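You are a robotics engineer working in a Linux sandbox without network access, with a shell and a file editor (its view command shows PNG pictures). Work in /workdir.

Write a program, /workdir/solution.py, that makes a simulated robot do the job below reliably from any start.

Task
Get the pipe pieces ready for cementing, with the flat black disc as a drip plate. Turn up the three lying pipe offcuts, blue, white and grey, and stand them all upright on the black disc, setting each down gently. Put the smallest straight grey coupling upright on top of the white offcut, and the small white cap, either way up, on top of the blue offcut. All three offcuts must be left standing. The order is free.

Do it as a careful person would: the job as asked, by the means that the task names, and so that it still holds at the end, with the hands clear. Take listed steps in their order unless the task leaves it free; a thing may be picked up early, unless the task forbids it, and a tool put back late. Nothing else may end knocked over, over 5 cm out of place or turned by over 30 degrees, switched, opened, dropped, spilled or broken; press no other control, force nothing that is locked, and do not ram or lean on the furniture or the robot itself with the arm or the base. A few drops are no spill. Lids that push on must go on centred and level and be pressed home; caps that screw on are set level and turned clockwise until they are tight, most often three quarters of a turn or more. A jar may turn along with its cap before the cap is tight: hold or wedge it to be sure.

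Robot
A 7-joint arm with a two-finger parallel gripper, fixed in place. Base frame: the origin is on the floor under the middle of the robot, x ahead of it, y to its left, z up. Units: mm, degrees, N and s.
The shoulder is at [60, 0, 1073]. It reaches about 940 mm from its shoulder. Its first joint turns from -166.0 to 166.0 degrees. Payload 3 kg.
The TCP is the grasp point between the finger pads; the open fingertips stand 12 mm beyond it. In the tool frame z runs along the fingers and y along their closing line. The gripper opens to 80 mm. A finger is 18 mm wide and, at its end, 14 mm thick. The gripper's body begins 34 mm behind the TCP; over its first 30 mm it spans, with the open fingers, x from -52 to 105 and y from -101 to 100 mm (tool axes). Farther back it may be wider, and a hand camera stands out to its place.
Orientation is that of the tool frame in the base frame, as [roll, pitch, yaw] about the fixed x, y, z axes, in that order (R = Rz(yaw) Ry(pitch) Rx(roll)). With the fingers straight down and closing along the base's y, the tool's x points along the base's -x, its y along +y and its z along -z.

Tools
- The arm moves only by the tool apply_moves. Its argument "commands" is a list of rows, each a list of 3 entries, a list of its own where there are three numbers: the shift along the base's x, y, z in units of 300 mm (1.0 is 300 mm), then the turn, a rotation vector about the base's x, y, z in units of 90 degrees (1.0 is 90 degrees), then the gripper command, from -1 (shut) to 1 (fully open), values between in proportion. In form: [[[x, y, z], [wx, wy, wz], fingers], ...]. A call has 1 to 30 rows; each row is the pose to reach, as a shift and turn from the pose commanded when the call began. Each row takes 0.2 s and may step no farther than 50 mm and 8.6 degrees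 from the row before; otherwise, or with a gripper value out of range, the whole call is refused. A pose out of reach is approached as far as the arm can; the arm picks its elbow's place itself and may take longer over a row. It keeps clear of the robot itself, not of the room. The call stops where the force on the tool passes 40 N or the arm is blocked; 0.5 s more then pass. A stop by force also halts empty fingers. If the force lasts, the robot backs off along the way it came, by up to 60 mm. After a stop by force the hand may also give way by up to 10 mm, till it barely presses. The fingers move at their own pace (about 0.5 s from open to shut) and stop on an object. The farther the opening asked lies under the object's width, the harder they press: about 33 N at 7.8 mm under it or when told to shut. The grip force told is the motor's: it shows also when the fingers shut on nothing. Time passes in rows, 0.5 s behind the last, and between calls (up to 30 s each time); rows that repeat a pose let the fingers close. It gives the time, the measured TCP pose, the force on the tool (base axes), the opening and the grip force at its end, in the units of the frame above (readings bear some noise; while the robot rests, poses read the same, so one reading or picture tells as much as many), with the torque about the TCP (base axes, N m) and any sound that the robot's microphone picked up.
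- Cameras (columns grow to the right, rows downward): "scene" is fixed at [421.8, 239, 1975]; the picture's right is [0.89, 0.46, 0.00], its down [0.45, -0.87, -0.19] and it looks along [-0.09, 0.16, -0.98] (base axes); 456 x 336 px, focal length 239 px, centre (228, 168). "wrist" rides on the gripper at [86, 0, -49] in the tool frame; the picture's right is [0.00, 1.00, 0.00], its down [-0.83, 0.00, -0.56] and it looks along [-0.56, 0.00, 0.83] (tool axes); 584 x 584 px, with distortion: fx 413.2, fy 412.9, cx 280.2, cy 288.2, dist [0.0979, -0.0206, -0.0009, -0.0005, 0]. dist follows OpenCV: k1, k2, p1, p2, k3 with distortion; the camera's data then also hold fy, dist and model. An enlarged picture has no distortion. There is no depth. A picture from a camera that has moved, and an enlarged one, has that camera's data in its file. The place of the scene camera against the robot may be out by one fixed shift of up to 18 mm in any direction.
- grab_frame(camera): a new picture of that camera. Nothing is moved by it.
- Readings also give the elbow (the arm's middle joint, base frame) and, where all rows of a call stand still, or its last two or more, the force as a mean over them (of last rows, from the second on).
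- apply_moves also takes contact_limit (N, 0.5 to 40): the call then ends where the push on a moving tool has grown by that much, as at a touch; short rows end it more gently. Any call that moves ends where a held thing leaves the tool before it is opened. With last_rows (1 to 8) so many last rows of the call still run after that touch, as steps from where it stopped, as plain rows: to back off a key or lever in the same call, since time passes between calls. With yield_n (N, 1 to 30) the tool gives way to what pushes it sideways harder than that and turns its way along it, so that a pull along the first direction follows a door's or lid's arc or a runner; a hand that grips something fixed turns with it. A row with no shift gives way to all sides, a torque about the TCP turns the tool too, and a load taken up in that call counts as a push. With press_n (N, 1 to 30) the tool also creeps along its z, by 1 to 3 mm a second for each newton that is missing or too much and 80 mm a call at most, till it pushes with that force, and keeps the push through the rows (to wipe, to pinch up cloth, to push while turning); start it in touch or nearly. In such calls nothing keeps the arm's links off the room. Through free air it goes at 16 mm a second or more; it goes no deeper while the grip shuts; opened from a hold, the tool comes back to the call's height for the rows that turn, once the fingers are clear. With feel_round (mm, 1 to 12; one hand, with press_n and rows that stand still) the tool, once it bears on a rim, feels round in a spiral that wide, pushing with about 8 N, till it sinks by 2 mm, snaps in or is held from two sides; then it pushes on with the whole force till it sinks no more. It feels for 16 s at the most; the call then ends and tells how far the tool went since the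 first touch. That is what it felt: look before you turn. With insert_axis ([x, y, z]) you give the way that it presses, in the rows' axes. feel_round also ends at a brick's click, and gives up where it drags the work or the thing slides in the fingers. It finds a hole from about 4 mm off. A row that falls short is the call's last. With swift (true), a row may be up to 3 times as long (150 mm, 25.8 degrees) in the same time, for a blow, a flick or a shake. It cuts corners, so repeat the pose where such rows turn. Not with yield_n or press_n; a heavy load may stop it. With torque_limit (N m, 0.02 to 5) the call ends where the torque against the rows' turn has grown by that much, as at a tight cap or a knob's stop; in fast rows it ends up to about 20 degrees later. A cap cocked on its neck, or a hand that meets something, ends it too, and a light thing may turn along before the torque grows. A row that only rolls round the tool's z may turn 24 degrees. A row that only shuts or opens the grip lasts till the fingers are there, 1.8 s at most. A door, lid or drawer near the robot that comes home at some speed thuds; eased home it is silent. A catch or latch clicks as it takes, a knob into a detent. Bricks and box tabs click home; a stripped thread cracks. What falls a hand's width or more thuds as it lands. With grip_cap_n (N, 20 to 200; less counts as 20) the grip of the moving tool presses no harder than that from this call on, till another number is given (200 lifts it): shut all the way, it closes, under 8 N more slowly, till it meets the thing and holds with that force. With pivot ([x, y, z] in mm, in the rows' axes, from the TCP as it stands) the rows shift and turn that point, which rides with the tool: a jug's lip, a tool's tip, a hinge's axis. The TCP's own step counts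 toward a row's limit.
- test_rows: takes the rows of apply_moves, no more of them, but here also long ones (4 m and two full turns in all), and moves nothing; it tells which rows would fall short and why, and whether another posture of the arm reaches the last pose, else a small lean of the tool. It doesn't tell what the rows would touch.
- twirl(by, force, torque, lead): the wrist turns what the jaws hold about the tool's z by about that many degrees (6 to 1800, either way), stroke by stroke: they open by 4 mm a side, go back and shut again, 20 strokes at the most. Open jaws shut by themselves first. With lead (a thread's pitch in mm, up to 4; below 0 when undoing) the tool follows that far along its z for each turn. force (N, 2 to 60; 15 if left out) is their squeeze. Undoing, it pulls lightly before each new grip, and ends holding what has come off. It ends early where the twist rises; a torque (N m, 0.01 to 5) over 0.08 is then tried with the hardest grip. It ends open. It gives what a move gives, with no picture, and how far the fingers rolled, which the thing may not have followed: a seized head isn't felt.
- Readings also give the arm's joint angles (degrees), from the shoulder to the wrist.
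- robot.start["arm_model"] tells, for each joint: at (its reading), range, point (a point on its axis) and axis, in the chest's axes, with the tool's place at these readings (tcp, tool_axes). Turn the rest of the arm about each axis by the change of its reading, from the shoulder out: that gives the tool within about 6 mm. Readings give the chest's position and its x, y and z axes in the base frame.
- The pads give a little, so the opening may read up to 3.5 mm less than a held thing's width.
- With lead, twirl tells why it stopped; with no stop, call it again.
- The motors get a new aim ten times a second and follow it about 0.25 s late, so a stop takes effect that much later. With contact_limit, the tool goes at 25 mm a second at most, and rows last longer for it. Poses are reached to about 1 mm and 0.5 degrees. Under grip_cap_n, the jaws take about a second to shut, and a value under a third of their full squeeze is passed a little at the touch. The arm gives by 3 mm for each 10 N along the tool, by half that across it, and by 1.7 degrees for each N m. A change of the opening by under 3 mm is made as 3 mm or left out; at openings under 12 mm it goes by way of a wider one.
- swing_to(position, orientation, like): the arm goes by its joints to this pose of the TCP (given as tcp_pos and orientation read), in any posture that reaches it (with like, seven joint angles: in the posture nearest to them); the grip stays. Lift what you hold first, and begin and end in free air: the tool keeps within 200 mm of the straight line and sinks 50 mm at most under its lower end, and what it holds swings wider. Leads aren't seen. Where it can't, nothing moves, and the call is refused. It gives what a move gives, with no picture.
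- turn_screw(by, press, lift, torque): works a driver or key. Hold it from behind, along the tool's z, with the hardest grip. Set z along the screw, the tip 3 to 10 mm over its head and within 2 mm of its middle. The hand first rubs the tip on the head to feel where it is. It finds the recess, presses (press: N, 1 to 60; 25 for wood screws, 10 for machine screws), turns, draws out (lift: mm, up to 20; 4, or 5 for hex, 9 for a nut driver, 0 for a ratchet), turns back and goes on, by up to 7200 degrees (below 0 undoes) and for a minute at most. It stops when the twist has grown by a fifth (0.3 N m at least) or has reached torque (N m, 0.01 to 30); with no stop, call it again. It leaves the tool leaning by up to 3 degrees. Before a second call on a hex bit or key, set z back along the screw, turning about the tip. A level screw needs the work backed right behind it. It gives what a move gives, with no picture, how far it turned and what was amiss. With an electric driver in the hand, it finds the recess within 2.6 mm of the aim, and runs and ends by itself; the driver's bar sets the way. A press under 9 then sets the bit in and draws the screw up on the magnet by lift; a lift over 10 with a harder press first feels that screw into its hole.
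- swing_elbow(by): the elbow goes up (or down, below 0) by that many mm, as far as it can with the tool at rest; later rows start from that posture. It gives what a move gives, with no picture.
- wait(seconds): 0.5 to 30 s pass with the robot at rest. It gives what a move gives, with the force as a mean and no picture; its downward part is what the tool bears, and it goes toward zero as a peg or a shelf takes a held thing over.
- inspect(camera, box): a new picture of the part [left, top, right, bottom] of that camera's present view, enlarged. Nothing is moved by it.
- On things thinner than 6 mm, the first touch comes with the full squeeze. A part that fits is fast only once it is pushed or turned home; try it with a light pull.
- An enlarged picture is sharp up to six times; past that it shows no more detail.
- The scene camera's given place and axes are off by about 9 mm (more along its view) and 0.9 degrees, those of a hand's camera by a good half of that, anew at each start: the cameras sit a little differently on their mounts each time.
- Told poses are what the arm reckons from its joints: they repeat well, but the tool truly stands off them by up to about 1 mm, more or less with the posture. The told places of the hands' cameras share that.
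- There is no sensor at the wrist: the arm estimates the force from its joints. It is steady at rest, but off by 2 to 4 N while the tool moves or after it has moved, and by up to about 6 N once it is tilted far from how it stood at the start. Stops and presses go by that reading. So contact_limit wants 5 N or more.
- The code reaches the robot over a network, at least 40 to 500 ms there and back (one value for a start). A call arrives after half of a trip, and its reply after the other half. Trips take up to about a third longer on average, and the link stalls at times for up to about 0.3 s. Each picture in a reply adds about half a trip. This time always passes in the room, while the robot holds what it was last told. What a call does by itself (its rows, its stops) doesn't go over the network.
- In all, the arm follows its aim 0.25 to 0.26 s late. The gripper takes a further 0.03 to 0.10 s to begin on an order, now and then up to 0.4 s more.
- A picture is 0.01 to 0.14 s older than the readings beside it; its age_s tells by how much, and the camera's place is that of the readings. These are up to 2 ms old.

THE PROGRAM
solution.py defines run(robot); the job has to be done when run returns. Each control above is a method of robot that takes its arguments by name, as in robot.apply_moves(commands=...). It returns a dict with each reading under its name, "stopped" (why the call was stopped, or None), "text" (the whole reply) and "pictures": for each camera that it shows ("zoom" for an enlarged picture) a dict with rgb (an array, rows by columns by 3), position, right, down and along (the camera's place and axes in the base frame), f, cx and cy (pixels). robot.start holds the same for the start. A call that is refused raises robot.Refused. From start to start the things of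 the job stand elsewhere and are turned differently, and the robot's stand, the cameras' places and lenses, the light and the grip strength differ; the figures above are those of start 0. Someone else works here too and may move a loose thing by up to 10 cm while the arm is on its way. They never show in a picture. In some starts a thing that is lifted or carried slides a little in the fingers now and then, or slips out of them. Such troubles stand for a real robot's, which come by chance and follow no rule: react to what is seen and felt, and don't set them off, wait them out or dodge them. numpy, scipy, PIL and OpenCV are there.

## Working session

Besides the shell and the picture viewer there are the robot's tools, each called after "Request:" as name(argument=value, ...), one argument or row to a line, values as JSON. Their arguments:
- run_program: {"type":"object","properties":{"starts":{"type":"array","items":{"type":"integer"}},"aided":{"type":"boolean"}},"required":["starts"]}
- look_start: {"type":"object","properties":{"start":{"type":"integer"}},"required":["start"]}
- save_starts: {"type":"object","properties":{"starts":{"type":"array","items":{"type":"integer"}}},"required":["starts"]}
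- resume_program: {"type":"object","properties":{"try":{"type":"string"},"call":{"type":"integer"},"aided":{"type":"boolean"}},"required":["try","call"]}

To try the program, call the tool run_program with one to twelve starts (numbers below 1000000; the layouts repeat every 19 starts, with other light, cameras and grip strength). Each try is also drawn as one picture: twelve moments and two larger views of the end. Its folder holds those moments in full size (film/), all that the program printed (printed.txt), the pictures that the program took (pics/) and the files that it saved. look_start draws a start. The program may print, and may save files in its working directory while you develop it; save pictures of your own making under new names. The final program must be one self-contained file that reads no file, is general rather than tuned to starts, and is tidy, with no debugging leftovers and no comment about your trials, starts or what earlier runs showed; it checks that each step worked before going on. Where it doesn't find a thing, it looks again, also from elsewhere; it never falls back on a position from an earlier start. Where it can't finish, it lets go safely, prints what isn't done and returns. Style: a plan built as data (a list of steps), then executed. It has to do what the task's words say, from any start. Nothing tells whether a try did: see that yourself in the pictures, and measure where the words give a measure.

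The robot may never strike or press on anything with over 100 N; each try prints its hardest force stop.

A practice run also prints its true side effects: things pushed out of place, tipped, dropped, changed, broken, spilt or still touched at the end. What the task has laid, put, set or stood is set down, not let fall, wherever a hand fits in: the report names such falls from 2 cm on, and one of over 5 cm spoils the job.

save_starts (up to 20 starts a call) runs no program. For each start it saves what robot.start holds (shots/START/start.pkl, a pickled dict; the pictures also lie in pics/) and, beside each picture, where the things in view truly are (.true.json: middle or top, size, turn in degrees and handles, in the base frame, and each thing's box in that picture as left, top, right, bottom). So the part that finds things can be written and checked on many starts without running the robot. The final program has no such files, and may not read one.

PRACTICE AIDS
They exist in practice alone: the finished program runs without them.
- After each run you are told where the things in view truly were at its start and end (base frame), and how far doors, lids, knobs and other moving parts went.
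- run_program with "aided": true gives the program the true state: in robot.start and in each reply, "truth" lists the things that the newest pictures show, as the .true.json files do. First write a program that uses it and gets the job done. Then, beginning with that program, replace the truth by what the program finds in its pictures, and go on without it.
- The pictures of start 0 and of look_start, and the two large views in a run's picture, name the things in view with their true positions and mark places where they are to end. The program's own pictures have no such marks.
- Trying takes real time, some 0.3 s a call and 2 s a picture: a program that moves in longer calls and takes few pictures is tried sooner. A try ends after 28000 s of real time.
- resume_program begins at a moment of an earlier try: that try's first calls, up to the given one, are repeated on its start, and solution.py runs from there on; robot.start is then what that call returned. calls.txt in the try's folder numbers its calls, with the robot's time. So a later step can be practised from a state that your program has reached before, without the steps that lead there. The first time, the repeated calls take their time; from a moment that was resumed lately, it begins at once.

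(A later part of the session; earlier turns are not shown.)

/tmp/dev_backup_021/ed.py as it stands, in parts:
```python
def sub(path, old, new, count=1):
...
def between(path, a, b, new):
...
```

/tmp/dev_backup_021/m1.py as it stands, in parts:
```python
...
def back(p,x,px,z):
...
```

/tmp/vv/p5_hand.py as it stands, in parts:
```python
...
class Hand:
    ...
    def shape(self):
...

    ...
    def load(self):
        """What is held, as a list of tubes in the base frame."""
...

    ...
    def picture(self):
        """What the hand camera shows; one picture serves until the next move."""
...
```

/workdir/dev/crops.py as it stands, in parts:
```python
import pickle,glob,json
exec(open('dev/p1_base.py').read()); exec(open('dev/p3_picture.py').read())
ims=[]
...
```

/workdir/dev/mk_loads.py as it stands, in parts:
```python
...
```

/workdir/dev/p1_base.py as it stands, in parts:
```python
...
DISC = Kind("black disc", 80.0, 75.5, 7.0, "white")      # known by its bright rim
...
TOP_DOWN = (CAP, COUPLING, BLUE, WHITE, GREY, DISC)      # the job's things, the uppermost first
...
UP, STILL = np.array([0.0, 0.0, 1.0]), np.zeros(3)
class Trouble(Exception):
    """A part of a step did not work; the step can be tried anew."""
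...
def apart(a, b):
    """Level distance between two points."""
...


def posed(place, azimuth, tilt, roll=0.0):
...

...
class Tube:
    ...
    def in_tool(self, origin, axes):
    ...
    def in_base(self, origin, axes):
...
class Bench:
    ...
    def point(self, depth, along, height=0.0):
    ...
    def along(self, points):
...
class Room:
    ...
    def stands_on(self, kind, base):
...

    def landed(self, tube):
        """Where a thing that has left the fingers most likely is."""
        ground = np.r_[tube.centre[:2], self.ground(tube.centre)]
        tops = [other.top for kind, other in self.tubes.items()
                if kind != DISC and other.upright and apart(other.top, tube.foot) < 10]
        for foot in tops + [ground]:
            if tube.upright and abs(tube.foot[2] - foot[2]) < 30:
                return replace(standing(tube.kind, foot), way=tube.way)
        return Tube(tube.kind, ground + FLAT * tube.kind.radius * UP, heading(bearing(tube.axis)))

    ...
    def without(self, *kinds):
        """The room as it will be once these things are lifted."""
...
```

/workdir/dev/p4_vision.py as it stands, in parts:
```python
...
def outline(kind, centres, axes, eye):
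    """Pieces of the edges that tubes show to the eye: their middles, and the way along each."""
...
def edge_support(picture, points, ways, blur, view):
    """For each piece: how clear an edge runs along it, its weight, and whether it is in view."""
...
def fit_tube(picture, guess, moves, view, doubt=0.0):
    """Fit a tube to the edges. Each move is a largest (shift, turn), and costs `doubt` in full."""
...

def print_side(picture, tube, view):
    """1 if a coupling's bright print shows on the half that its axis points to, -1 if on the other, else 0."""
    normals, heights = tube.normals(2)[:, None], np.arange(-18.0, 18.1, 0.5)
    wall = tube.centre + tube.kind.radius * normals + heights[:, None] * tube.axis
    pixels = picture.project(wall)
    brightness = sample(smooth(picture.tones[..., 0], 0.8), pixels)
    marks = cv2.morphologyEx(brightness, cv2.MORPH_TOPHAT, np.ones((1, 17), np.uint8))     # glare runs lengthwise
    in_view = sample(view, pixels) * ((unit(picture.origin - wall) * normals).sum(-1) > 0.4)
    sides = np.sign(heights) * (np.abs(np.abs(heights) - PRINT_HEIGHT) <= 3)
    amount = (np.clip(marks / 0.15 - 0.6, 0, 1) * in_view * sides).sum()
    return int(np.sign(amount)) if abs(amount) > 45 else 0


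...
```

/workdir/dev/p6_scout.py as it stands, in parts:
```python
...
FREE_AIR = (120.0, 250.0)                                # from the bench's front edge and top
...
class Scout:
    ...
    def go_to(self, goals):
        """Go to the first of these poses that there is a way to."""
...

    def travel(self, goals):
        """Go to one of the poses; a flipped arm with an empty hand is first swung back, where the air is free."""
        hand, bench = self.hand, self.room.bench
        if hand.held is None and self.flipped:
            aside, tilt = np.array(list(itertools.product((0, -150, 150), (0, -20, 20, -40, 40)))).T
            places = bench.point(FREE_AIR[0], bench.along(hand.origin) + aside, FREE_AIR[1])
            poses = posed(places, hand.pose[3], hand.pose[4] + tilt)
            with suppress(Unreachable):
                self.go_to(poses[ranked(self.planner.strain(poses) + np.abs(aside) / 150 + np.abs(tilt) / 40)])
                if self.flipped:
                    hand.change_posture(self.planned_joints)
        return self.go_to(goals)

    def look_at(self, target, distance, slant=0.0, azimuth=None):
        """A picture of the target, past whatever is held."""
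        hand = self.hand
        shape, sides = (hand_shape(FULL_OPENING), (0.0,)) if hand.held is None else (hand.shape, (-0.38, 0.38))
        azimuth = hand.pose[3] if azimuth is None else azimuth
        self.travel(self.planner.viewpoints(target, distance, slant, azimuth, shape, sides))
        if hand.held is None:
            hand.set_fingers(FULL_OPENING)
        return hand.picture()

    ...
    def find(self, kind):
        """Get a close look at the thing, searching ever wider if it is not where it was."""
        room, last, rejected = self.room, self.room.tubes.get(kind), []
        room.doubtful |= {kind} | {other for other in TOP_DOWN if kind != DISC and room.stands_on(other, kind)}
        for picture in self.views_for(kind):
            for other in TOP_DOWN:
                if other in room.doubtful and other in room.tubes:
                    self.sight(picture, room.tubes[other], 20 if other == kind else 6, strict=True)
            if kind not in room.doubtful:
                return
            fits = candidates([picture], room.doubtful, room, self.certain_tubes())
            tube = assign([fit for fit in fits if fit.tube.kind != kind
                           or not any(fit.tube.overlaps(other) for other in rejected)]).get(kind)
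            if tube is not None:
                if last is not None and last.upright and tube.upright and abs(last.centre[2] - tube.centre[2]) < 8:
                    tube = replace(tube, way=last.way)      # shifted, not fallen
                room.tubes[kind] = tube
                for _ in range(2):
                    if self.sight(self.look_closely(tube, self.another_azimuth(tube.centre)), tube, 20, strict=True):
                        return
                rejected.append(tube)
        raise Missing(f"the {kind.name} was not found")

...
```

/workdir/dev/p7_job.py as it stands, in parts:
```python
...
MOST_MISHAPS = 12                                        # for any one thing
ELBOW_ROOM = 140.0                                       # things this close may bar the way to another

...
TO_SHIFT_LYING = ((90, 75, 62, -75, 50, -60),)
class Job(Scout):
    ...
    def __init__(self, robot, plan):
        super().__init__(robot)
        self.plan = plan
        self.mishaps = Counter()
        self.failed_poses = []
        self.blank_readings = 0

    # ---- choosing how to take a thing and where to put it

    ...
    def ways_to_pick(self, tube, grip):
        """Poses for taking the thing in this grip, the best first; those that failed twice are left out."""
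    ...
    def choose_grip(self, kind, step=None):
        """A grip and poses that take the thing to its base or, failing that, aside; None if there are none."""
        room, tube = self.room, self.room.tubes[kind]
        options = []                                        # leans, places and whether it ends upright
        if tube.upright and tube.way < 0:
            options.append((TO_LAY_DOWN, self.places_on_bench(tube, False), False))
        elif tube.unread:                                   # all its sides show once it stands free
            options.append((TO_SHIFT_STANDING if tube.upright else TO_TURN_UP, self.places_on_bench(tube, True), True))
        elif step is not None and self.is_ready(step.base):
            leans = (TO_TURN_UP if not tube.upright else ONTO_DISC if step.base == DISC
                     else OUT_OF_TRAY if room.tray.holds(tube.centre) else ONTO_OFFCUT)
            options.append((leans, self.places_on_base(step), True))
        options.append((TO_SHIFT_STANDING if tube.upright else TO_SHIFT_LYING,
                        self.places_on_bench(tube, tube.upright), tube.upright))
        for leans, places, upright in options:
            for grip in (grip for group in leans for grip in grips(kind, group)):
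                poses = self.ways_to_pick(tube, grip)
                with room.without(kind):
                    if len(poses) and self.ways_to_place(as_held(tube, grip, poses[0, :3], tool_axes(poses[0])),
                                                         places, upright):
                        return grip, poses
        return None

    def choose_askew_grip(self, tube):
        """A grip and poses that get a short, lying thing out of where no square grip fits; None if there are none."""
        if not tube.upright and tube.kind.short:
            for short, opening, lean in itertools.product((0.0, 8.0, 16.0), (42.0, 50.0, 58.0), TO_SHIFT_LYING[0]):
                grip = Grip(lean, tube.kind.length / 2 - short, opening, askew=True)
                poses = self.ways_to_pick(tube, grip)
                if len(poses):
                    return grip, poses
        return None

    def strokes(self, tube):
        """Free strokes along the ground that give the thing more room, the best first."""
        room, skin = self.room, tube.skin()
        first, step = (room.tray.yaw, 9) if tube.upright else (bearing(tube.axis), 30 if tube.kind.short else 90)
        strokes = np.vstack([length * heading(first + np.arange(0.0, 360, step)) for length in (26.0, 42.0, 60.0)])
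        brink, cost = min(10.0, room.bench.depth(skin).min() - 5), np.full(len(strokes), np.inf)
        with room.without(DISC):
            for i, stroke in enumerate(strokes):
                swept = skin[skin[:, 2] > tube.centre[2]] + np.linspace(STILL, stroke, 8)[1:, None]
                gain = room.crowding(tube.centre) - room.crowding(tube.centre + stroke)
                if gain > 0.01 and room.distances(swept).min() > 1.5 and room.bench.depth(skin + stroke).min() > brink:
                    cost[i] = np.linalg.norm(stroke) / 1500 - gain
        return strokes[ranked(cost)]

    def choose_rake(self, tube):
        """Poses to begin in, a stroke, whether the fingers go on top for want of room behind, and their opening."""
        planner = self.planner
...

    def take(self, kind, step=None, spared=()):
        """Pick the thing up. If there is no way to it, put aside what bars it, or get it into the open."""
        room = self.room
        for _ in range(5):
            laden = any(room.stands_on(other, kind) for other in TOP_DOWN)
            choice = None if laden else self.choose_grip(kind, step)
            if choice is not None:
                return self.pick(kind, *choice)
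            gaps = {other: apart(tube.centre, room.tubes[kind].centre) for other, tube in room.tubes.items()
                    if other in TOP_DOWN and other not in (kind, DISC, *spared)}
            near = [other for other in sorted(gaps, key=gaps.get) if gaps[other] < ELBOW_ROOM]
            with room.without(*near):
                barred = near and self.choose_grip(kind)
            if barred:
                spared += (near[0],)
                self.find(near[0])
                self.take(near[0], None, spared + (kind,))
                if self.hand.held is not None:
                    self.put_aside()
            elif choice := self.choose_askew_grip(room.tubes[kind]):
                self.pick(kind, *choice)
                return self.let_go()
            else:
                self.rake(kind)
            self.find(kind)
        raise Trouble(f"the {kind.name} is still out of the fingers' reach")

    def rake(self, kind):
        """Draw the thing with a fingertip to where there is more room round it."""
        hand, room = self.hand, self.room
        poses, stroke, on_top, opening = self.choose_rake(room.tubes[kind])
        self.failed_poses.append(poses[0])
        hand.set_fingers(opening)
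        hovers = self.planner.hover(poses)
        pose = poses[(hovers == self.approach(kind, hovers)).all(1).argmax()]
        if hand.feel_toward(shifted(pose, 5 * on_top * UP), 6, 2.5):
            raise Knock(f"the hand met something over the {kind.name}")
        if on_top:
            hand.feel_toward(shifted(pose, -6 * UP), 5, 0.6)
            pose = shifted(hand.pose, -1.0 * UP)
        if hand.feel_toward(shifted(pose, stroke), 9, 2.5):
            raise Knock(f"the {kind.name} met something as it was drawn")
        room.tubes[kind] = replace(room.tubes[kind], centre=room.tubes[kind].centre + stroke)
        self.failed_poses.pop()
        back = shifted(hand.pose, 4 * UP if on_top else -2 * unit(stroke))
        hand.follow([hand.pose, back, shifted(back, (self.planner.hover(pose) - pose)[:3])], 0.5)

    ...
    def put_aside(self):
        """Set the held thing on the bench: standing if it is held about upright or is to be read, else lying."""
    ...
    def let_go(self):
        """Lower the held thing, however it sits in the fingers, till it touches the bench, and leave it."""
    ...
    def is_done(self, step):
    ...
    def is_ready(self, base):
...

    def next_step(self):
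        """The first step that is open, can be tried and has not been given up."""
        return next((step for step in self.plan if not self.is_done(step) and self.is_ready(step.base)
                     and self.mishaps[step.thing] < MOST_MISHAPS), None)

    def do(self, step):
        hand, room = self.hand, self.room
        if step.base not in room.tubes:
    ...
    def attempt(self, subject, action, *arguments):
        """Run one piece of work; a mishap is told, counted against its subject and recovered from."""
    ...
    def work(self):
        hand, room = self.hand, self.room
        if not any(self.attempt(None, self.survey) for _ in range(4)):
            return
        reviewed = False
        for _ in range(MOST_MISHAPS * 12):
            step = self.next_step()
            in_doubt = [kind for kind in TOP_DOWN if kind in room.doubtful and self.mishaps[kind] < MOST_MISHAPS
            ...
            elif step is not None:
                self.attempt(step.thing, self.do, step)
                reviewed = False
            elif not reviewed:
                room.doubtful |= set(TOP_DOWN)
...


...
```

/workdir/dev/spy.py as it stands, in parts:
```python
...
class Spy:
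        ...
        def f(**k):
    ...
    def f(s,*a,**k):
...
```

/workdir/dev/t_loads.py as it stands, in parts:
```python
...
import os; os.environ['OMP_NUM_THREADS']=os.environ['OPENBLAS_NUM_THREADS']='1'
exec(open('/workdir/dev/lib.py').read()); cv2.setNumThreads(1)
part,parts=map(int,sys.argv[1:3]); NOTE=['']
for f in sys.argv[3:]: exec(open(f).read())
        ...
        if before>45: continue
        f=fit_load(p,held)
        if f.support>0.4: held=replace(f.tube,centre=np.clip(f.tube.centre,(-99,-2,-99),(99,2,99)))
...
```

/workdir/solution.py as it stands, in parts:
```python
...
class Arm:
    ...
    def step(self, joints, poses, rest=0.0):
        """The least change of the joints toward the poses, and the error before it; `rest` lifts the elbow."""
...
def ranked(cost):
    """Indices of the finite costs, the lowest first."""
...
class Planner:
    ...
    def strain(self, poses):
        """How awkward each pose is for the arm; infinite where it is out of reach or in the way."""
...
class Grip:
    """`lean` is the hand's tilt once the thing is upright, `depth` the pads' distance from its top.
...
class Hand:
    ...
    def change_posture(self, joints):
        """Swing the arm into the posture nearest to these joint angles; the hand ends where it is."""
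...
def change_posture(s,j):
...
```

```bash
cd /workdir; cat > /tmp/v1.py <<'EOF'
def fit_load(picture, held):
    origin, axes, _ = picture.hand
    tube, closing, view = held.in_base(origin, axes), axes[:, 1], picture.open_view
    sag = tube.axis * -np.sign(tube.axis[2])
    def near(slid, slide, aside, turn, doubt):
        centre = tube.centre + slid * sag
        swing = (np.radians(turn) * np.cross(closing, centre - origin), turn * closing)
        moves = [(slide * sag, STILL), (aside * np.cross(closing, sag), STILL), (2 * closing, STILL), swing]
        return fit_tube(picture, replace(tube, centre=centre), moves, view, doubt)
    def proof(fit):
        t = fit.tube
        support, weight, seen = edge_support(picture, *outline(t.kind, t.centre[None], t.axis[None], picture.origin), 1.0, view)
        return (seen * weight * (support - 0.3)).sum()
    stride = min(12.0, 0.22 * tube.kind.length)
    fits = [near(0, 2, 2, 2, 0.02)] + [near(k * stride, stride / 2, 3, 6, 0.015) for k in (0.6, 1.4, 2.2)] + [near(k * stride, stride, 6, 20, 0.01) for k in (-1.5, 0, 1.5)]
    def show(f):
        return f"[{(f.tube.centre-tube.centre)@sag:.0f} {np.degrees(np.cross(tube.axis,f.tube.axis)@closing):.0f}d s{f.support:.2f} e{f.ends:.2f} P{proof(f):.0f} E{np.linalg.norm(f.tube.centre-TRUE[0]):.0f}]"
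    NOTE[0] = ' '.join(map(show, fits))
    fit = min(fits, key=lambda f: np.linalg.norm(f.tube.centre - TRUE[0]) - 2 * (f is fits[0]))
    ALL.append((CUR[0], tube.kind.name, [((f.tube.centre-tube.centre)@sag, np.degrees(np.cross(tube.axis,f.tube.axis)@closing), (f.tube.centre-tube.centre)@np.cross(closing,sag), f.support, f.ends, f.share, proof(f), np.linalg.norm(f.tube.centre-TRUE[0])) for f in fits]))
    return replace(fit, tube=fit.tube.in_tool(origin, axes))
ALL=[]
import atexit; atexit.register(lambda: pickle.dump(ALL,open(f'/tmp/all{part}.pkl','wb')))
EOF
sed -i "s/NOTE=\[''\]/NOTE=['']; TRUE=[0]; CUR=[0]/; s/        f=fit_load(p,held)/        TRUE[0]=np.array(t['centre']); CUR[0]=s['name']; f=fit_load(p,held)/" dev/t_loads.py; (python dev/t_loads.py 0 2 /tmp/v1.py > /tmp/l0 2>&1 & python dev/t_loads.py 1 2 /tmp/v1.py > /tmp/l1 2>&1; wait); sort /tmp/l0 /tmp/l1 | sed 's/before/b/; s/after/a/' | cut -c1-290
```

```text
/01:t11:11 grey off lean 37 b 15.2 a 6.4 dt -8 s=0.52 [-1 0d s0.29 e0.14 P-0 E15] [10 -1d s0.25 e0.05 P-2 E19] [11 1d s0.25 e0.11 P-2 E20] [22 -2d s0.21 e0.11 P-5 E28] [-6 -4d s0.32 e0.46 P1 E17] [-3 -8d s0.52 e0.58 P8 E6] [6 -11d s0.38 e0.12 P3 E8] BAD
/02:t17:28 blue off lean -58 b 4.1 a 4.1 dt -1 s=0.72 [-0 -0d s0.72 e0.72 P18 E4] [1 0d s0.70 e0.70 P18 E5] [15 0d s0.47 e0.47 P10 E17] [21 0d s0.41 e0.41 P6 E23] [-6 -1d s0.67 e0.67 P11 E5] [-0 0d s0.72 e0.72 P18 E4] [9 1d s0.53 e0.53 P13 E12] BAD
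020:202:27 blue off lean 42 b 3.6 a 4.1 dt -1 s=0.86 [0 0d s0.86 e0.00 P24 E4] [10 2d s0.74 e0.48 P22 E13] [17 -1d s0.70 e0.15 P20 E20] [27 -0d s0.70 e0.09 P19 E30] [-15 2d s0.74 e0.40 P21 E12] [2 1d s0.87 e0.00 P25 E6] [9 4d s0.72 e0.53 P24 E12] BAD
030:300:27 white of lean 38 b 7.0 a 0.7 dt 1 s=0.74 [-0 -0d s0.49 e0.16 P7 E7] [1 -6d s0.40 e0.57 P4 E11] [11 2d s0.42 e0.19 P7 E18] [21 0d s0.40 e0.09 P6 E28] [-8 3d s0.74 e0.77 P17 E1] [-8 2d s0.74 e0.77 P16 E1] [9 0d s0.49 e0.19 P8 E16] 
030:300:28 white of lean 32 b 22.4 a 3.0 dt 5 s=0.53 [1 -1d s0.31 e0.16 P1 E21] [13 -3d s0.44 e0.59 P6 E11] [18 -6d s0.48 e0.04 P10 E5] [20 -6d s0.53 e0.46 P13 E3] [-13 -2d s0.39 e0.12 P3 E33] [12 -6d s0.44 e0.18 P6 E8] [21 -7d s0.52 e0.30 P12 E3] BAD
030:300:29 white of lean 32 b 3.1 a 3.2 dt -5 s=0.54 [0 0d s0.54 e0.35 P14 E3] [5 -4d s0.52 e0.06 P11 E6] [12 0d s0.39 e0.05 P5 E14] [21 5d s0.35 e0.08 P3 E23] [-5 10d s0.47 e0.62 P8 E6] [0 1d s0.56 e0.42 P15 E3] [6 -4d s0.49 e0.05 P10 E7] BAD
031:309:17 white of lean 35 b 18.2 a 0.5 dt -0 s=0.68 [1 2d s0.55 e0.22 P9 E17] [13 4d s0.54 e0.02 P13 E5] [18 1d s0.68 e0.50 P20 E1] [20 -0d s0.51 e0.03 P11 E3] [-11 1d s0.53 e0.19 P7 E29] [12 6d s0.53 e0.02 P12 E6] [18 0d s0.68 e0.50 P21 E1] 
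031:309:23 blue off lean 38 b 7.7 a 2.5 dt 1 s=0.79 [-1 -1d s0.78 e0.77 P23 E7] [4 -3d s0.74 e0.71 P23 E12] [15 -6d s0.49 e0.09 P11 E24] [24 -2d s0.54 e0.08 P13 E32] [-6 3d s0.79 e0.80 P24 E3] [-2 0d s0.79 e0.78 P23 E6] [6 -2d s0.68 e0.54 P19 E15] 
036:432:47 blue off lean 37 b 23.8 a 1.3 dt 1 s=0.86 [0 0d s0.66 e0.35 P16 E24] [4 2d s0.71 e0.41 P20 E20] [23 -1d s0.82 e0.64 P26 E2] [24 1d s0.86 e0.86 P27 E1] [-17 3d s0.66 e0.34 P15 E41] [4 2d s0.68 e0.08 P19 E20] [23 -0d s0.83 e0.65 P27 E3] 
036:432:48 blue off lean 55 b 22.7 a 0.9 dt -0 s=0.84 [-0 -0d s0.32 e0.11 P1 E23] [7 6d s0.42 e0.13 P6 E16] [11 6d s0.42 e0.14 P6 E18] [29 2d s0.24 e0.15 P-5 E39] [-30 18d s0.75 e0.00 P18 E28] [-3 18d s0.84 e0.85 P24 E1] [8 17d s0.69 e0.15 P17 E12] 
036:432:49 blue off lean 56 b 5.5 a 3.1 dt -5 s=0.74 [-2 0d s0.74 e0.71 P20 E3] [8 3d s0.64 e0.20 P15 E9] [16 5d s0.63 e0.19 P14 E18] [29 5d s0.62 e0.19 P12 E31] [-16 2d s0.68 e0.23 P16 E14] [-3 2d s0.76 e0.79 P21 E3] [16 5d s0.63 e0.19 P14 E18] BAD
036:432:51 blue off lean 68 b 28.8 a 15.0 dt -17 s=0.53 [-0 1d s0.43 e0.28 P5 E28] [6 6d s0.47 e0.30 P7 E25] [11 5d s0.46 e0.23 P6 E28] [21 4d s0.43 e0.20 P6 E36] [-16 19d s0.49 e0.20 P9 E19] [-2 11d s0.53 e0.45 P10 E15] [10 16d s0.53 e0.26 P10 E20] BAD
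036:432:52 blue off lean 74 b 15.1 a 9.1 dt -11 s=0.60 [0 0d s0.50 e0.54 P9 E15] [4 6d s0.60 e0.50 P12 E9] [16 6d s0.55 e0.26 P9 E20] [25 6d s0.52 e0.30 P10 E29] [-16 19d s0.59 e0.25 P13 E13] [1 5d s0.56 e0.50 P11 E11] [20 19d s0.61 e0.25 P13 E26] BAD
036:432:53 blue off lean 74 b 9.2 a 8.9 dt -11 s=0.59 [-0 0d s0.59 e0.54 P11 E9] [7 1d s0.59 e0.45 P11 E14] [17 1d s0.55 e0.26 P9 E24] [23 4d s0.55 e0.33 P9 E30] [-22 10d s0.58 e0.14 P11 E15] [-0 2d s0.62 e0.56 P12 E8] [17 10d s0.59 e0.28 P11 E24] BAD
036:432:54 blue off lean 76 b 9.8 a 8.7 dt -10 s=0.59 [1 2d s0.59 e0.55 P11 E9] [1 2d s0.58 e0.54 P11 E9] [16 5d s0.54 e0.21 P9 E23] [25 5d s0.52 e0.31 P8 E32] [-23 11d s0.64 e0.28 P13 E16] [2 4d s0.58 e0.57 P11 E9] [15 12d s0.61 e0.24 P12 E22] BAD
036:432:55 blue off lean 88 b 8.9 a 0.9 dt 1 s=0.66 [-0 0d s0.58 e0.55 P11 E9] [5 2d s0.67 e0.71 P14 E13] [15 6d s0.60 e0.25 P11 E23] [22 2d s0.54 e0.31 P9 E30] [-7 12d s0.66 e0.35 P15 E1] [2 2d s0.66 e0.69 P14 E11] [16 9d s0.62 e0.20 P12 E24] 
036:434:56 white of lean -25 b 17.5 a 1.2 dt -1 s=0.53 [0 -0d s0.33 e0.18 P2 E17] [13 -0d s0.45 e0.32 P10 E5] [18 -0d s0.54 e0.45 P20 E1] [20 -3d s0.49 e0.25 P17 E4] [-6 4d s0.46 e0.41 P6 E23] [12 -0d s0.46 e0.33 P10 E6] [18 -0d s0.53 e0.48 P19 E1] 
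037:434:122 white of lean 35 b 24.8 a 0.4 dt 0 s=0.65 [0 0d s0.47 e0.17 P6 E25] [5 0d s0.50 e0.17 P8 E20] [15 1d s0.47 e0.22 P9 E10] [25 0d s0.65 e0.67 P20 E0] [-15 1d s0.48 e0.16 P6 E40] [-5 1d s0.50 e0.18 P7 E30] [25 1d s0.61 e0.61 P17 E1] 
037:434:164 blue off lean 8 b 23.0 a 1.0 dt -1 s=0.76 [1 -0d s0.71 e0.38 P16 E22] [13 2d s0.45 e0.20 P13 E10] [23 0d s0.76 e0.62 P40 E1] [24 0d s0.75 e0.63 P40 E2] [-19 3d s0.72 e0.40 P14 E42] [12 4d s0.39 e0.08 P8 E11] [23 0d s0.77 e0.62 P41 E2] 
037:434:171 grey off lean -35 b 25.2 a 25.2 dt -4 s=0.29 [-1 -1d s0.31 e0.28 P0 E26] [8 -1d s0.31 e0.26 P1 E18] [17 -2d s0.29 e0.27 P-1 E13] [32 3d s0.30 e0.28 P-0 E14] [-6 -16d s0.32 e0.32 P1 E29] [12 -18d s0.36 e0.36 P3 E16] [29 -10d s0.37 e0.32 P5 E16] BAD
037:434:172 grey off lean -35 b 25.9 a 25.9 dt -3 s=0.29 [0 -1d s0.31 e0.25 P1 E27] [6 -4d s0.34 e0.28 P2 E22] [17 -3d s0.27 e0.22 P-2 E14] [32 3d s0.29 e0.29 P-1 E13] [-6 -16d s0.30 e0.30 P0 E29] [12 -10d s0.36 e0.27 P4 E15] [29 -10d s0.41 e0.35 P8 E16] BAD
037:434:173 grey off lean -35 b 25.3 a 25.3 dt -2 s=0.32 [-0 -1d s0.28 e0.25 P-1 E26] [11 -2d s0.29 e0.27 P-0 E16] [17 -2d s0.32 e0.30 P1 E14] [25 -0d s0.30 e0.29 P-0 E15] [-6 -16d s0.31 e0.31 P1 E29] [12 -18d s0.40 e0.40 P5 E17] [29 -10d s0.37 e0.31 P5 E17] BAD
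037:434:176 grey off lean -35 b 28.0 a 28.0 dt 0 s=0.33 [-0 -0d s0.32 e0.23 P1 E28] [4 -2d s0.34 e0.28 P2 E24] [13 -2d s0.29 e0.24 P-1 E19] [32 6d s0.27 e0.23 P-3 E10] [-22 -3d s0.42 e0.24 P4 E47] [8 -16d s0.25 e0.25 P-2 E21] [30 5d s0.33 e0.28 P2 E7] BAD
037:434:177 grey off lean -35 b 27.5 a 27.5 dt 0 s=0.36 [-0 -0d s0.30 e0.21 P-0 E28] [4 -0d s0.32 e0.25 P1 E25] [17 -4d s0.26 e0.22 P-3 E16] [25 6d s0.33 e0.33 P2 E5] [-19 2d s0.41 e0.34 P4 E45] [4 19d s0.39 e0.36 P4 E23] [22 6d s0.36 e0.29 P4 E4] BAD
037:434:18 white of lean 15 b 8.1 a 0.3 dt -0 s=0.69 [-0 -1d s0.42 e0.62 P4 E8] [1 -4d s0.46 e0.60 P6 E9] [12 1d s0.24 e0.07 P-5 E19] [21 -1d s0.24 e0.07 P-5 E28] [-7 -1d s0.69 e0.71 P13 E0] [-7 -0d s0.70 e0.71 P13 E0] [6 5d s0.43 e0.24 P5 E13] 
037:434:185 blue off lean 34 b 22.9 a 1.8 dt 0 s=0.78 [0 -0d s0.70 e0.36 P18 E23] [11 -1d s0.59 e0.12 P17 E12] [23 -1d s0.78 e0.55 P25 E2] [23 -1d s0.80 e0.57 P26 E2] [-10 1d s0.65 e0.35 P15 E33] [11 -1d s0.58 e0.13 P16 E12] [23 -1d s0.80 e0.58 P26 E2] 
037:434:194 white of lean 19 b 1.9 a 2.3 dt -5 s=0.44 [-1 0d s0.44 e0.40 P6 E2] [2 -2d s0.45 e0.46 P6 E3] [12 4d s0.30 e0.11 P0 E11] [26 0d s0.20 e0.09 P-9 E26] [-12 1d s0.39 e0.17 P3 E13] [-1 0d s0.45 e0.42 P6 E2] [7 1d s0.37 e0.11 P3 E6] BAD
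037:434:195 white of lean 19 b 2.0 a 1.7 dt -5 s=0.44 [0 -0d s0.44 e0.39 P5 E2] [1 2d s0.46 e0.40 P7 E3] [11 3d s0.30 e0.08 P0 E10] [20 -4d s0.22 e0.12 P-8 E19] [-19 5d s0.40 e0.15 P4 E21] [1 0d s0.44 e0.40 P6 E2] [8 1d s0.36 e0.16 P2 E7] BAD
037:434:201 blue off lean 11 b 26.9 a 9.5 dt -6 s=0.44 [0 0d s0.42 e0.25 P5 E26] [11 0d s0.33 e0.21 P3 E17] [18 3d s0.44 e0.28 P12 E9] [29 -5d s0.53 e0.22 P22 E14] [-12 -5d s0.49 e0.35 P7 E37] [-1 -4d s0.46 e0.26 P6 E27] [30 -7d s0.52 e0.28 P21 E17] BAD
037:434:202 blue off lean 11 b 9.6 a 9.6 dt -3 s=0.35 [-0 -0d s0.35 e0.26 P5 E10] [11 -3d s0.53 e0.27 P21 E12] [11 -6d s0.54 e0.30 P23 E17] [26 -1d s0.40 e0.30 P9 E22] [-13 7d s0.51 e0.45 P14 E19] [9 -5d s0.53 e0.29 P21 E10] [11 -7d s0.55 e0.35 P23 E18] BAD
037:434:203 blue off lean 11 b 10.7 a 10.7 dt -2 s=0.37 [0 1d s0.37 e0.27 P7 E10] [11 -4d s0.53 e0.26 P21 E16] [11 -2d s0.52 e0.24 P20 E13] [27 -1d s0.39 e0.31 P9 E24] [-14 -3d s0.41 e0.25 P7 E21] [10 -4d s0.52 e0.31 P20 E11] [11 -4d s0.53 e0.28 P22 E16] BAD
037:434:269 blue off lean 10 b 18.6 a 1.5 dt -0 s=0.68 [2 2d s0.68 e0.45 P14 E16] [12 4d s0.43 e0.21 P12 E7] [19 2d s0.68 e0.58 P33 E1] [20 -0d s0.58 e0.34 P25 E5] [-6 6d s0.64 e0.40 P14 E24] [12 6d s0.38 e0.09 P7 E6] [19 2d s0.68 e0.48 P34 E2] 
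037:434:275 grey off lean -23 b 24.9 a 1.4 dt 0 s=0.54 [-0 2d s0.35 e0.19 P2 E25] [13 -1d s0.38 e0.30 P6 E12] [23 3d s0.43 e0.37 P11 E2] [26 1d s0.54 e0.43 P21 E2] [-29 -17d s0.53 e0.63 P5 E54] [12 1d s0.38 e0.30 P6 E13] [26 2d s0.54 e0.48 P21 E1] 
037:434:28 blue off lean 12 b 11.8 a 5.1 dt 2 s=0.82 [0 2d s0.70 e0.65 P16 E9] [3 3d s0.75 e0.77 P18 E12] [15 -0d s0.37 e0.15 P6 E24] [27 -1d s0.35 e0.17 P5 E35] [-11 4d s0.82 e0.77 P18 E5] [3 0d s0.78 e0.79 P19 E10] [6 5d s0.68 e0.79 P16 E16] BAD
037:434:38 grey off lean 38 b 7.7 a 1.4 dt 2 s=0.55 [-2 -1d s0.38 e0.50 P3 E8] [8 -1d s0.38 e0.19 P3 E15] [16 -1d s0.31 e0.09 P0 E23] [24 -0d s0.31 e0.08 P1 E31] [-6 3d s0.55 e0.53 P8 E1] [-5 -0d s0.60 e0.58 P9 E2] [8 -1d s0.44 e0.19 P5 E14] 
037:434:452 blue off lean 40 b 16.4 a 1.2 dt -2 s=0.81 [1 2d s0.51 e0.29 P10 E14] [3 6d s0.83 e0.00 P21 E10] [13 6d s0.80 e0.79 P23 E2] [21 6d s0.70 e0.24 P19 E9] [-10 9d s0.80 e0.47 P21 E23] [-6 8d s0.84 e0.58 P21 E19] [13 5d s0.81 e0.80 P24 E1] 
037:434:457 white of lean 16 b 17.0 a 0.5 dt -2 s=0.43 [0 -0d s0.38 e0.15 P3 E17] [12 1d s0.29 e0.18 P-1 E5] [17 -0d s0.43 e0.35 P12 E1] [24 -4d s0.31 e0.18 P0 E8] [-11 -5d s0.45 e0.19 P5 E28] [12 5d s0.23 e0.06 P-7 E5] [17 0d s0.43 e0.34 P12 E1] 
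n 394 median 1.15 >3 16 >4 8 >8 8 dt>3 6 cpu 257
n 406 median 1.12 >3 15 >4 8 >8 4 dt>3 9 cpu 270
```

```bash
cd /workdir; cat > /tmp/v2.py <<'EOF'
def fit_load(picture, held):
    origin, axes, _ = picture.hand
    tube, closing, view = held.in_base(origin, axes), axes[:, 1], picture.open_view
    sag = tube.axis * -np.sign(tube.axis[2]); across = np.cross(closing, sag)
    def near(guess, slide, aside, turn, doubt):
        swing = (np.radians(turn) * np.cross(closing, guess.centre - origin), turn * closing)
        return fit_tube(picture, guess, [(slide * sag, STILL), (aside * across, STILL), (2 * closing, STILL), swing], view, doubt)
    def proof(fit):
        t = fit.tube
        support, weight, seen = edge_support(picture, *outline(t.kind, t.centre[None], t.axis[None], picture.origin), 1.0, view)
        return (seen * weight * (support - 0.3)).sum()
    stride = min(12.0, 0.22 * tube.kind.length)
    fits = [near(tube, 2, 2, 2, 0.02), fit_tube(picture, tube, [(2 * way, STILL) for way in (sag, across, closing)], view, 0.02)]
    fits += [near(replace(tube, centre=tube.centre + k * stride * sag), stride, 6, 20, 0.01) for k in (-1.5, 0, 1.5)]
    fits += [near(replace(tube, centre=tube.centre + k * stride * sag + j * across), stride * .8, 5, 7, 0.01) for k in (-.7, .5, 1.7) for j in (-10, 0, 10)]
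    fit = min(fits, key=lambda f: np.linalg.norm(f.tube.centre - TRUE[0]) - 2 * (f is fits[0]))
    ALL.append((CUR[0], tube.kind.name, [((f.tube.centre-tube.centre)@sag, np.degrees(np.cross(tube.axis,f.tube.axis)@closing), (f.tube.in_tool(origin,axes).centre*(1,0,1))@np.cross([0,1,0],f.tube.in_tool(origin,axes).axis), f.support, f.ends, f.share, proof(f), np.linalg.norm(f.tube.centre-TRUE[0]), (f.tube.centre-tube.centre)@across) for f in fits],np.linalg.norm(tube.centre-TRUE[0])))
    return replace(fit, tube=fit.tube.in_tool(origin, axes))
ALL=[]
import atexit; atexit.register(lambda: pickle.dump(ALL,open(f'/tmp/all{part}.pkl','wb')))
EOF
(python dev/t_loads.py 0 2 /tmp/v2.py > /tmp/l0 2>&1 & python dev/t_loads.py 1 2 /tmp/v2.py > /tmp/l1 2>&1; wait); sort /tmp/l0 /tmp/l1 | grep "BAD\|^n" | cut -c1-200
```

```text
/02:t16:13 grey off lean 35 before 2.6 after 0.7 dt 7 s=0.44  BAD
/02:t17:28 blue off lean -58 before 4.1 after 4.1 dt -1 s=0.72  BAD
020:202:27 blue off lean 42 before 3.6 after 4.1 dt -1 s=0.86  BAD
036:432:51 blue off lean 79 before 26.4 after 11.4 dt -5 s=0.52  BAD
037:434:171 grey off lean -38 before 25.2 after 5.7 dt -1 s=0.51  BAD
037:434:172 grey off lean -38 before 5.3 after 5.3 dt -5 s=0.46  BAD
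037:434:173 grey off lean -37 before 5.9 after 5.8 dt -4 s=0.45  BAD
037:434:201 blue off lean 7 before 26.9 after 4.1 dt -1 s=0.51  BAD
037:434:202 blue off lean 7 before 5.7 after 5.6 dt 1 s=0.53  BAD
n 394 median 1.11 >3 12 >4 5 >8 0 dt>3 4 cpu 517
n 406 median 1.12 >3 11 >4 3 >8 1 dt>3 3 cpu 528
```

```bash
cd /workdir; cat > /tmp/sel.py <<'EOF'
import pickle,numpy as np,itertools
A=pickle.load(open('/tmp/all0.pkl','rb'))+pickle.load(open('/tmp/all1.pkl','rb'))
N=[a[0]+' '+a[1][:5] for a in A]; F=np.array([a[2] for a in A]); B=np.array([a[3] for a in A])
slide,swing,off,sup,ends,share,P,E,acr=F.transpose(2,0,1)
def pick(first,base,ks,ku,ka,use):
    pen=base+ks*np.abs(swing)+ku*np.maximum(-slide,0)+ka*np.abs(acr); pen[:,:2]=0
    sc=P-pen; m=np.zeros(F.shape[1],bool); m[use]=1; m[first]=1; sc[:,~m]=-99
    i=sc.argmax(1); r=np.arange(len(A)); return i,np.where(sup[r,i]>0.4,E[r,i],B)
R=[]
for first,base,ks,ku,ka,un in itertools.product((0,1),(1,2,3,4,5),(0,.1,.2,.35),(0,.1,.25),(0,.1,.25),(0,1,2)):
    use=[[2,3,4],list(range(2,14)),list(range(5,14))][un]
    i,e=pick(first,base,ks,ku,ka,use); R.append((np.minimum(np.maximum(e-3,0),12).sum().round(),(e>4).sum(),(e>8).sum(),first,base,ks,ku,ka,un))
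R.sort()
for un in range(3):
  for first in (0,1):
    for r in [r for r in R if r[-1]==un and r[3]==first][:4]: print(*r)
_,_,_,first,base,ks,ku,ka,un=R[0]
i,e=pick(first,base,ks,ku,ka,[[2,3,4],list(range(2,14)),list(range(5,14))][un])
for n in np.flatnonzero(e>4.5): 
    j=E[n].argmin(); print(N[n],f'before {B[n]:.0f} err {e[n]:.1f}','firm',F[n,first].round(1)[[3,6]],'chosen',i[n],F[n,i[n]].round(1)[[0,1,8,3,6]],'best',j,F[n,j].round(1)[[0,1,8,3,6,7]])
EOF
python /tmp/sel.py
```

```text
80.0 15 5 0 4 0 0 0.25 0
80.0 15 5 0 4 0 0.1 0.25 0
80.0 15 5 0 4 0 0.25 0.25 0
80.0 15 5 0 4 0.1 0 0.1 0
82.0 17 4 1 4 0.35 0 0 0
82.0 17 4 1 4 0.35 0.1 0 0
82.0 17 4 1 4 0.35 0.25 0 0
84.0 17 5 1 5 0 0 0 0
66.0 15 3 0 5 0.2 0.1 0.1 1
68.0 16 3 0 5 0.1 0 0.1 1
68.0 16 3 0 5 0.1 0.1 0.1 1
68.0 16 3 0 5 0.2 0 0.1 1
66.0 16 2 1 5 0.1 0 0.25 1
66.0 16 2 1 5 0.1 0.1 0.25 1
66.0 16 2 1 5 0.2 0 0.25 1
66.0 16 2 1 5 0.2 0.1 0.25 1
77.0 16 5 0 5 0 0.1 0.25 2
77.0 17 4 0 5 0.2 0.25 0.1 2
77.0 18 3 0 5 0.2 0.25 0 2
78.0 16 4 0 5 0.2 0.1 0.1 2
75.0 18 3 1 5 0.2 0.25 0.1 2
75.0 19 2 1 5 0.2 0.25 0 2
75.0 19 2 1 5 0.35 0.25 0 2
85.0 18 4 1 5 0.1 0 0.25 2
035:414:44 small before 2 err 4.7 firm [ 0.6 10.9] chosen 6 [ 1.3  6.9 -2.6  0.6 21.9] best 0 [-0.2 -0.   0.4  0.6 10.9  1.7]
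035:414:45 small before 2 err 5.3 firm [ 0.6 10.2] chosen 8 [ 1.6  7.  -3.4  0.6 21.7] best 0 [ 0.2  0.4 -0.   0.6 10.2  1.9]
036:432:51 blue  before 26 err 22.6 firm [0.5 8.1] chosen 0 [-1.6  1.5  3.6  0.5  8.1] best 2 [-14.   19.5  16.8   0.5   9.2  11.4]
037:434:28 blue  before 12 err 9.4 firm [ 0.7 15.6] chosen 0 [ 0.4  2.   3.6  0.7 15.6] best 7 [-3.1 -0.3  9.   0.8 18.4  3.8]
031:309:23 blue  before 8 err 6.6 firm [ 0.8 22.9] chosen 0 [-1.4 -0.7 -0.7  0.8 22.9] best 2 [-6.1  2.5 -0.2  0.8 23.9  2.5]
037:434:171 grey  before 25 err 5.7 firm [0.3 0.4] chosen 13 [24.4 -2.3  9.2  0.5 16.9] best 13 [24.4 -2.3  9.2  0.5 16.9  5.7]
037:434:172 grey  before 5 err 5.3 firm [ 0.5 12.9] chosen 0 [-0.3  0.  -0.1  0.5 12.9] best 9 [-0.5  0.3  0.1  0.5 13.4  5. ]
037:434:173 grey  before 6 err 5.8 firm [ 0.5 12. ] chosen 0 [-0.   0.2  0.2  0.5 12. ] best 0 [-0.   0.2  0.2  0.5 12.   5.8]
037:434:186 blue  before 1 err 6.0 firm [ 0.7 20.8] chosen 10 [ 0.   0.2  5.4  0.7 28.9] best 6 [ 0.5  2.1 -0.6  0.7 22.4  0.2]
037:434:187 blue  before 1 err 6.8 firm [ 0.7 21.8] chosen 10 [-0.  -0.3  6.3  0.7 33. ] best 8 [ 0.6  3.3 -0.8  0.7 23.   0.3]
037:434:201 blue  before 27 err 13.8 firm [0.4 4.9] chosen 12 [29.5 -4.7 -3.6  0.5 21.6] best 13 [26.6 -2.3  6.2  0.5 19.5  4.1]
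037:434:202 blue  before 6 err 5.6 firm [ 0.5 20.8] chosen 0 [-0.9  0.1 -0.4  0.5 20.8] best 7 [-4.   2.   7.3  0.5 18.3  3.6]
037:434:203 blue  before 7 err 6.5 firm [ 0.5 18.3] chosen 0 [-0.1  0.3  0.   0.5 18.3] best 3 [-1.   3.9  4.9  0.5 21.4  2.8]
```

```bash
cd /workdir; cat > /tmp/e2.py <<'EOF'
import sys; sys.path.insert(0,'/workdir/dev')
from ed import *
between('p4_vision.py','def fit_load(','def print_side(','''def fit_load(picture, held):
    """Fit the held thing; that it has slid or swung round the pads is believed only on clear signs."""
    origin, axes, _ = picture.hand
    tube, closing, view = held.in_base(origin, axes), axes[:, 1], picture.open_view
    stride = min(12.0, 0.22 * tube.kind.length)

    def fit_near(shift, slide, aside, turn, doubt):
        swing = (np.radians(turn) * np.cross(closing, tube.centre + shift - origin), turn * closing)
        moves = [(way, STILL) for way in (slide * tube.axis, aside * np.cross(closing, tube.axis), 2 * closing)]
        return fit_tube(picture, replace(tube, centre=tube.centre + shift), moves + [swing], view, doubt)

    def merit(fit):
        (support,), (weight,), (seen,) = edge_support(
            picture, *outline(tube.kind, fit.tube.centre[None], fit.tube.axis[None], picture.origin), 1.0, view)
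        swing = np.degrees(np.linalg.norm(np.cross(fit.tube.axis, tube.axis)))
        return (seen * weight) @ (support - 0.3) - (0 if fit is firm else 5 + swing / 6)

    firm = fit_near(STILL, 2, 2, 1, 0.02)
    loose = [fit_near(1.5 * stride * way, stride, 6, 20, 0.01) for way in (STILL, tube.axis, -tube.axis)]
    loose += [fit_near(1.7 * stride * way, stride / 2, 5, 6, 0.01) for way in (axes[:, 2], -UP)]
    fit = max([firm] + loose, key=merit)
    return replace(fit, tube=fit.tube.in_tool(origin, axes))


''')
EOF
python /tmp/e2.py; (python dev/t_loads.py 0 2 > /tmp/l0 2>&1 & python dev/t_loads.py 1 2 > /tmp/l1 2>&1; wait); sort /tmp/l0 /tmp/l1 | cut -c1-200
```

```text
/01:t11:11 grey off lean 51 before 15.2 after 2.9 dt -3 s=0.57  
/02:t17:28 blue off lean -58 before 4.0 after 4.0 dt -1 s=0.72  BAD
030:300:27 white of lean 38 before 7.0 after 0.7 dt 1 s=0.74  
030:300:28 white of lean 38 before 22.4 after 0.9 dt -1 s=0.52  
031:309:17 white of lean 35 before 18.2 after 0.5 dt -0 s=0.68  
031:309:23 blue off lean 35 before 7.7 after 7.1 dt -1 s=0.79  BAD
031:309:24 blue off lean 35 before 6.5 after 6.4 dt -2 s=0.78  BAD
031:309:25 blue off lean 35 before 6.7 after 6.5 dt -2 s=0.79  BAD
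035:414:44 smallest lean 45 before 1.8 after 4.1 dt 5 s=0.58  BAD
035:414:45 smallest lean 45 before 4.3 after 4.3 dt 5 s=0.57  BAD
036:432:47 blue off lean 35 before 23.8 after 3.0 dt -1 s=0.83  
036:432:48 blue off lean 55 before 24.5 after 0.9 dt -0 s=0.84  
036:432:49 blue off lean 55 before 5.5 after 3.0 dt -5 s=0.74  BAD
036:432:51 blue off lean 56 before 29.0 after 28.7 dt -28 s=0.42  BAD
036:432:52 blue off lean 56 before 28.8 after 28.8 dt -29 s=0.39  BAD
036:432:53 blue off lean 71 before 28.6 after 12.3 dt -14 s=0.57  BAD
036:432:54 blue off lean 71 before 13.4 after 12.4 dt -15 s=0.51  BAD
036:432:55 blue off lean 78 before 12.7 after 10.9 dt -9 s=0.66  BAD
036:432:56 blue off lean 78 before 11.2 after 11.6 dt -9 s=0.51  BAD
036:434:56 white of lean -25 before 17.5 after 1.3 dt -1 s=0.54  
037:434:122 white of lean 35 before 24.8 after 0.5 dt 0 s=0.65  
037:434:164 blue off lean 8 before 23.0 after 1.5 dt -1 s=0.77  
037:434:171 grey off lean -37 before 25.1 after 4.4 dt -2 s=0.50  BAD
037:434:172 grey off lean -37 before 4.3 after 4.5 dt -4 s=0.46  BAD
037:434:173 grey off lean -37 before 5.0 after 5.2 dt -4 s=0.44  BAD
037:434:18 white of lean 16 before 8.1 after 0.4 dt -1 s=0.70  
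037:434:185 blue off lean 34 before 22.9 after 1.9 dt 0 s=0.80  
037:434:201 blue off lean 2 before 26.9 after 17.1 dt 3 s=0.52  BAD
037:434:202 blue off lean 3 before 19.1 after 18.3 dt 6 s=0.49  BAD
037:434:203 blue off lean 7 before 19.2 after 12.4 dt 3 s=0.53  BAD
037:434:269 blue off lean 11 before 18.6 after 2.1 dt 1 s=0.68  
037:434:275 grey off lean -23 before 24.9 after 1.3 dt 0 s=0.54  
037:434:28 blue off lean 8 before 11.8 after 9.9 dt -1 s=0.78  BAD
037:434:29 blue off lean 8 before 9.5 after 9.4 dt -0 s=0.79  BAD
037:434:30 blue off lean 8 before 9.8 after 9.8 dt 0 s=0.78  BAD
037:434:38 grey off lean 35 before 7.7 after 2.0 dt -1 s=0.60  
037:434:452 blue off lean 40 before 16.4 after 1.1 dt -2 s=0.82  
037:434:457 white of lean 16 before 17.0 after 0.7 dt -1 s=0.44  
n 394 median 1.18 >3 17 >4 9 >8 3 dt>3 4 cpu 232
n 406 median 1.15 >3 22 >4 12 >8 9 dt>3 15 cpu 239
```

```bash
cd /workdir; ls -la --time-style=full-iso runs/037_start434 | head -12; ls -la --time-style=full-iso solution.py; cat > /tmp/e3.py <<'EOF'
import sys; sys.path.insert(0,'/workdir/dev')
from ed import *
between('p6_scout.py','    def travel(self, goals):','    def look_at(','''    def free_air(self, like):
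        """Poses high over the front of the bench, turned about as this one is; the easiest first."""
        bench = self.room.bench
        aside, tilt = np.array(list(itertools.product((0, -150, 150), (0, -20, 20, -40, 40)))).T
        poses = posed(bench.point(FREE_AIR[0], bench.along(like[:3]) + aside, FREE_AIR[1]), like[3], like[4] + tilt)
        return poses[ranked(self.planner.strain(poses) + np.abs(aside) / 150 + np.abs(tilt) / 40)]

    def travel(self, goals):
        """Go to one of the poses, by way of free air if need be; there a flipped, empty arm is swung back."""
        hand = self.hand
        if hand.held is None and self.flipped:
            with suppress(Unreachable):
                self.go_to(self.free_air(hand.pose))
                if self.flipped:
                    hand.change_posture(self.planned_joints)
        with suppress(Unreachable):
            return self.go_to(goals)
        if len(goals):
            self.go_to(self.free_air((hand.pose + goals[0]) / 2))
        return self.go_to(goals)

''')
between('p7_job.py','    def choose_askew_grip(','    def strokes(','''    def choose_askew_grip(self, tube):
        """A grip and poses that get a short, lying thing out of where no square grip fits; None if there are none."""
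        if not tube.upright and tube.kind.short:
            for short, opening, lean in itertools.product((0.0, 8.0, 16.0), (42.0, 50.0, 58.0), TO_SHIFT_LYING[0]):
                grip = Grip(lean, tube.kind.length / 2 - short, opening, askew=True)
                poses = self.ways_to_pick(tube, grip)
                if len(poses):
                    return grip, poses
        return None

    def choose_blocker(self, kind, spared):
        """The thing to put aside first so that this one can be taken; None if that would not help."""
        room = self.room
        gaps = {other: apart(tube.centre, room.tubes[kind].centre) for other, tube in room.tubes.items()
                if other in TOP_DOWN and other not in (kind, DISC, *spared)}
        near = [other for other in sorted(gaps, key=gaps.get) if gaps[other] < ELBOW_ROOM]
        with room.without(*near):
            if not near or self.choose_grip(kind) is None:
                return None
        for other in near:
            with room.without(other, *room.borne_by(other)):
                if self.choose_grip(kind) is not None:
                    return other
        return near[0]

''')
sub('p7_job.py','''        options = []                                        # leans, places and whether it ends upright
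''','''        if room.borne_by(kind):
            return None
        options = []                                        # leans, places and whether it ends upright
''')
sub('p7_job.py','''                        return grip, poses
        return None

    def choose_askew_grip''','''                        return grip, poses
        return self.choose_askew_grip(tube)

    def choose_askew_grip''')
between('p7_job.py','    def take(self','    def rake(','''    def take(self, kind, step=None, spared=()):
        """Pick the thing up. If there is no way to it, put aside what bars it, or get it into the open."""
        for _ in range(6):
            if choice := self.choose_grip(kind, step):
                self.pick(kind, *choice)
                if choice[0].askew:
                    self.let_go()
                return
            if blocker := self.choose_blocker(kind, spared):
                self.sought = self.sought or kind
                spared += (blocker,)
                self.find(blocker)
                self.take(blocker, None, spared + (kind,))
                if self.hand.held is not None:
                    self.put_aside()
            else:
                self.rake(kind)
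            self.find(kind)
        raise Trouble(f"the {kind.name} is still out of the fingers' reach")

''')
sub('p7_job.py','''        self.blank_readings = 0
''','''        self.blank_readings = 0
        self.sought = None              # a thing that others are being put aside for
''')
between('p7_job.py','    def next_step(self):','    def do(','''    def next_step(self):
        """The first step that is open, can be tried and has not been given up; a sought thing's comes first."""
        steps = [step for step in self.plan if not self.is_done(step) and self.mishaps[step.thing] < MOST_MISHAPS]
        sought = [step for step in steps if step.thing == self.sought]
        return next(iter(sought + [step for step in steps if self.is_ready(step.base)]), None)

''')
sub('p7_job.py','''                self.attempt(step.thing, self.do, step)
                reviewed = False
''','''                if self.attempt(step.thing, self.do, step):
                    self.sought = None
                reviewed = False
''')
sub('p7_job.py','ELBOW_ROOM = 140.0','ELBOW_ROOM = 220.0')
sub('p1_base.py','''    def landed(self, tube):''','''    def borne_by(self, base):
        return [kind for kind in TOP_DOWN if self.stands_on(kind, base)]

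    def landed(self, tube):''')
sub('p6_scout.py','''        room.doubtful |= {kind} | {other for other in TOP_DOWN if kind != DISC and room.stands_on(other, kind)}
''','''        room.doubtful |= {kind} if kind == DISC else {kind, *room.borne_by(kind)}
''')
EOF
python /tmp/e3.py; dev/mk.sh; awk 'length>120' dev/p[1-7]_*.py
```

```text
total 479432
drwxr-xr-x  4 agent agent      4096 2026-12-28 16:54:38.253758356 +0000 .
drwxr-xr-x 97 agent agent      4096 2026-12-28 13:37:31.457259521 +0000 ..
-rw-r--r--  1 agent agent     81950 1970-01-01 00:00:00.000000000 +0000 calls.txt
drwxr-xr-x  2 agent agent      4096 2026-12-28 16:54:36.981758302 +0000 film
-rw-r--r--  1 agent agent   1303169 1970-01-01 00:00:00.000000000 +0000 film.png
-rw-r--r--  1 agent agent 489000524 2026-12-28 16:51:51.497751322 +0000 log.pkl
-rw-r--r--  1 agent agent    378274 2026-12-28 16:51:50.869751296 +0000 moves.txt
drwxr-xr-x  2 agent agent     36864 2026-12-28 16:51:50.500458942 +0000 pics
-rw-r--r--  1 agent agent      1825 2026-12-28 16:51:50.869751296 +0000 printed.txt
-rw-r--r--  1 agent agent     95458 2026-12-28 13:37:31.462407385 +0000 solution.py
-rw-r--r-- 1 agent agent 95458 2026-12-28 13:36:52.897257895 +0000 solution.py
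built
```

```bash
cd /workdir; (python dev/t_back.py 16 > /tmp/b16 2>&1 & python dev/t_back.py 1 > /tmp/b1 2>&1; wait); cat /tmp/b16 /tmp/b1
```

```text
layout 16 front 336 tray along 170 disc [ 382. -469.]
 440 ##SSa    SSSP
 470 ##SSaa  aSSTT
 495 #TRSSaa#aSa##
 515 ##RSSa##aaT##
 533 #############
fail 27 cpu 190
layout 1 front 436 tray along 271 disc [ 341. -366.]
 440 ##aa aSSSPPS#
 470 ##aaaaSSSTS##
 495 ####aaaaTT###
 515 #############
 533 #############
fail 40 cpu 222
```

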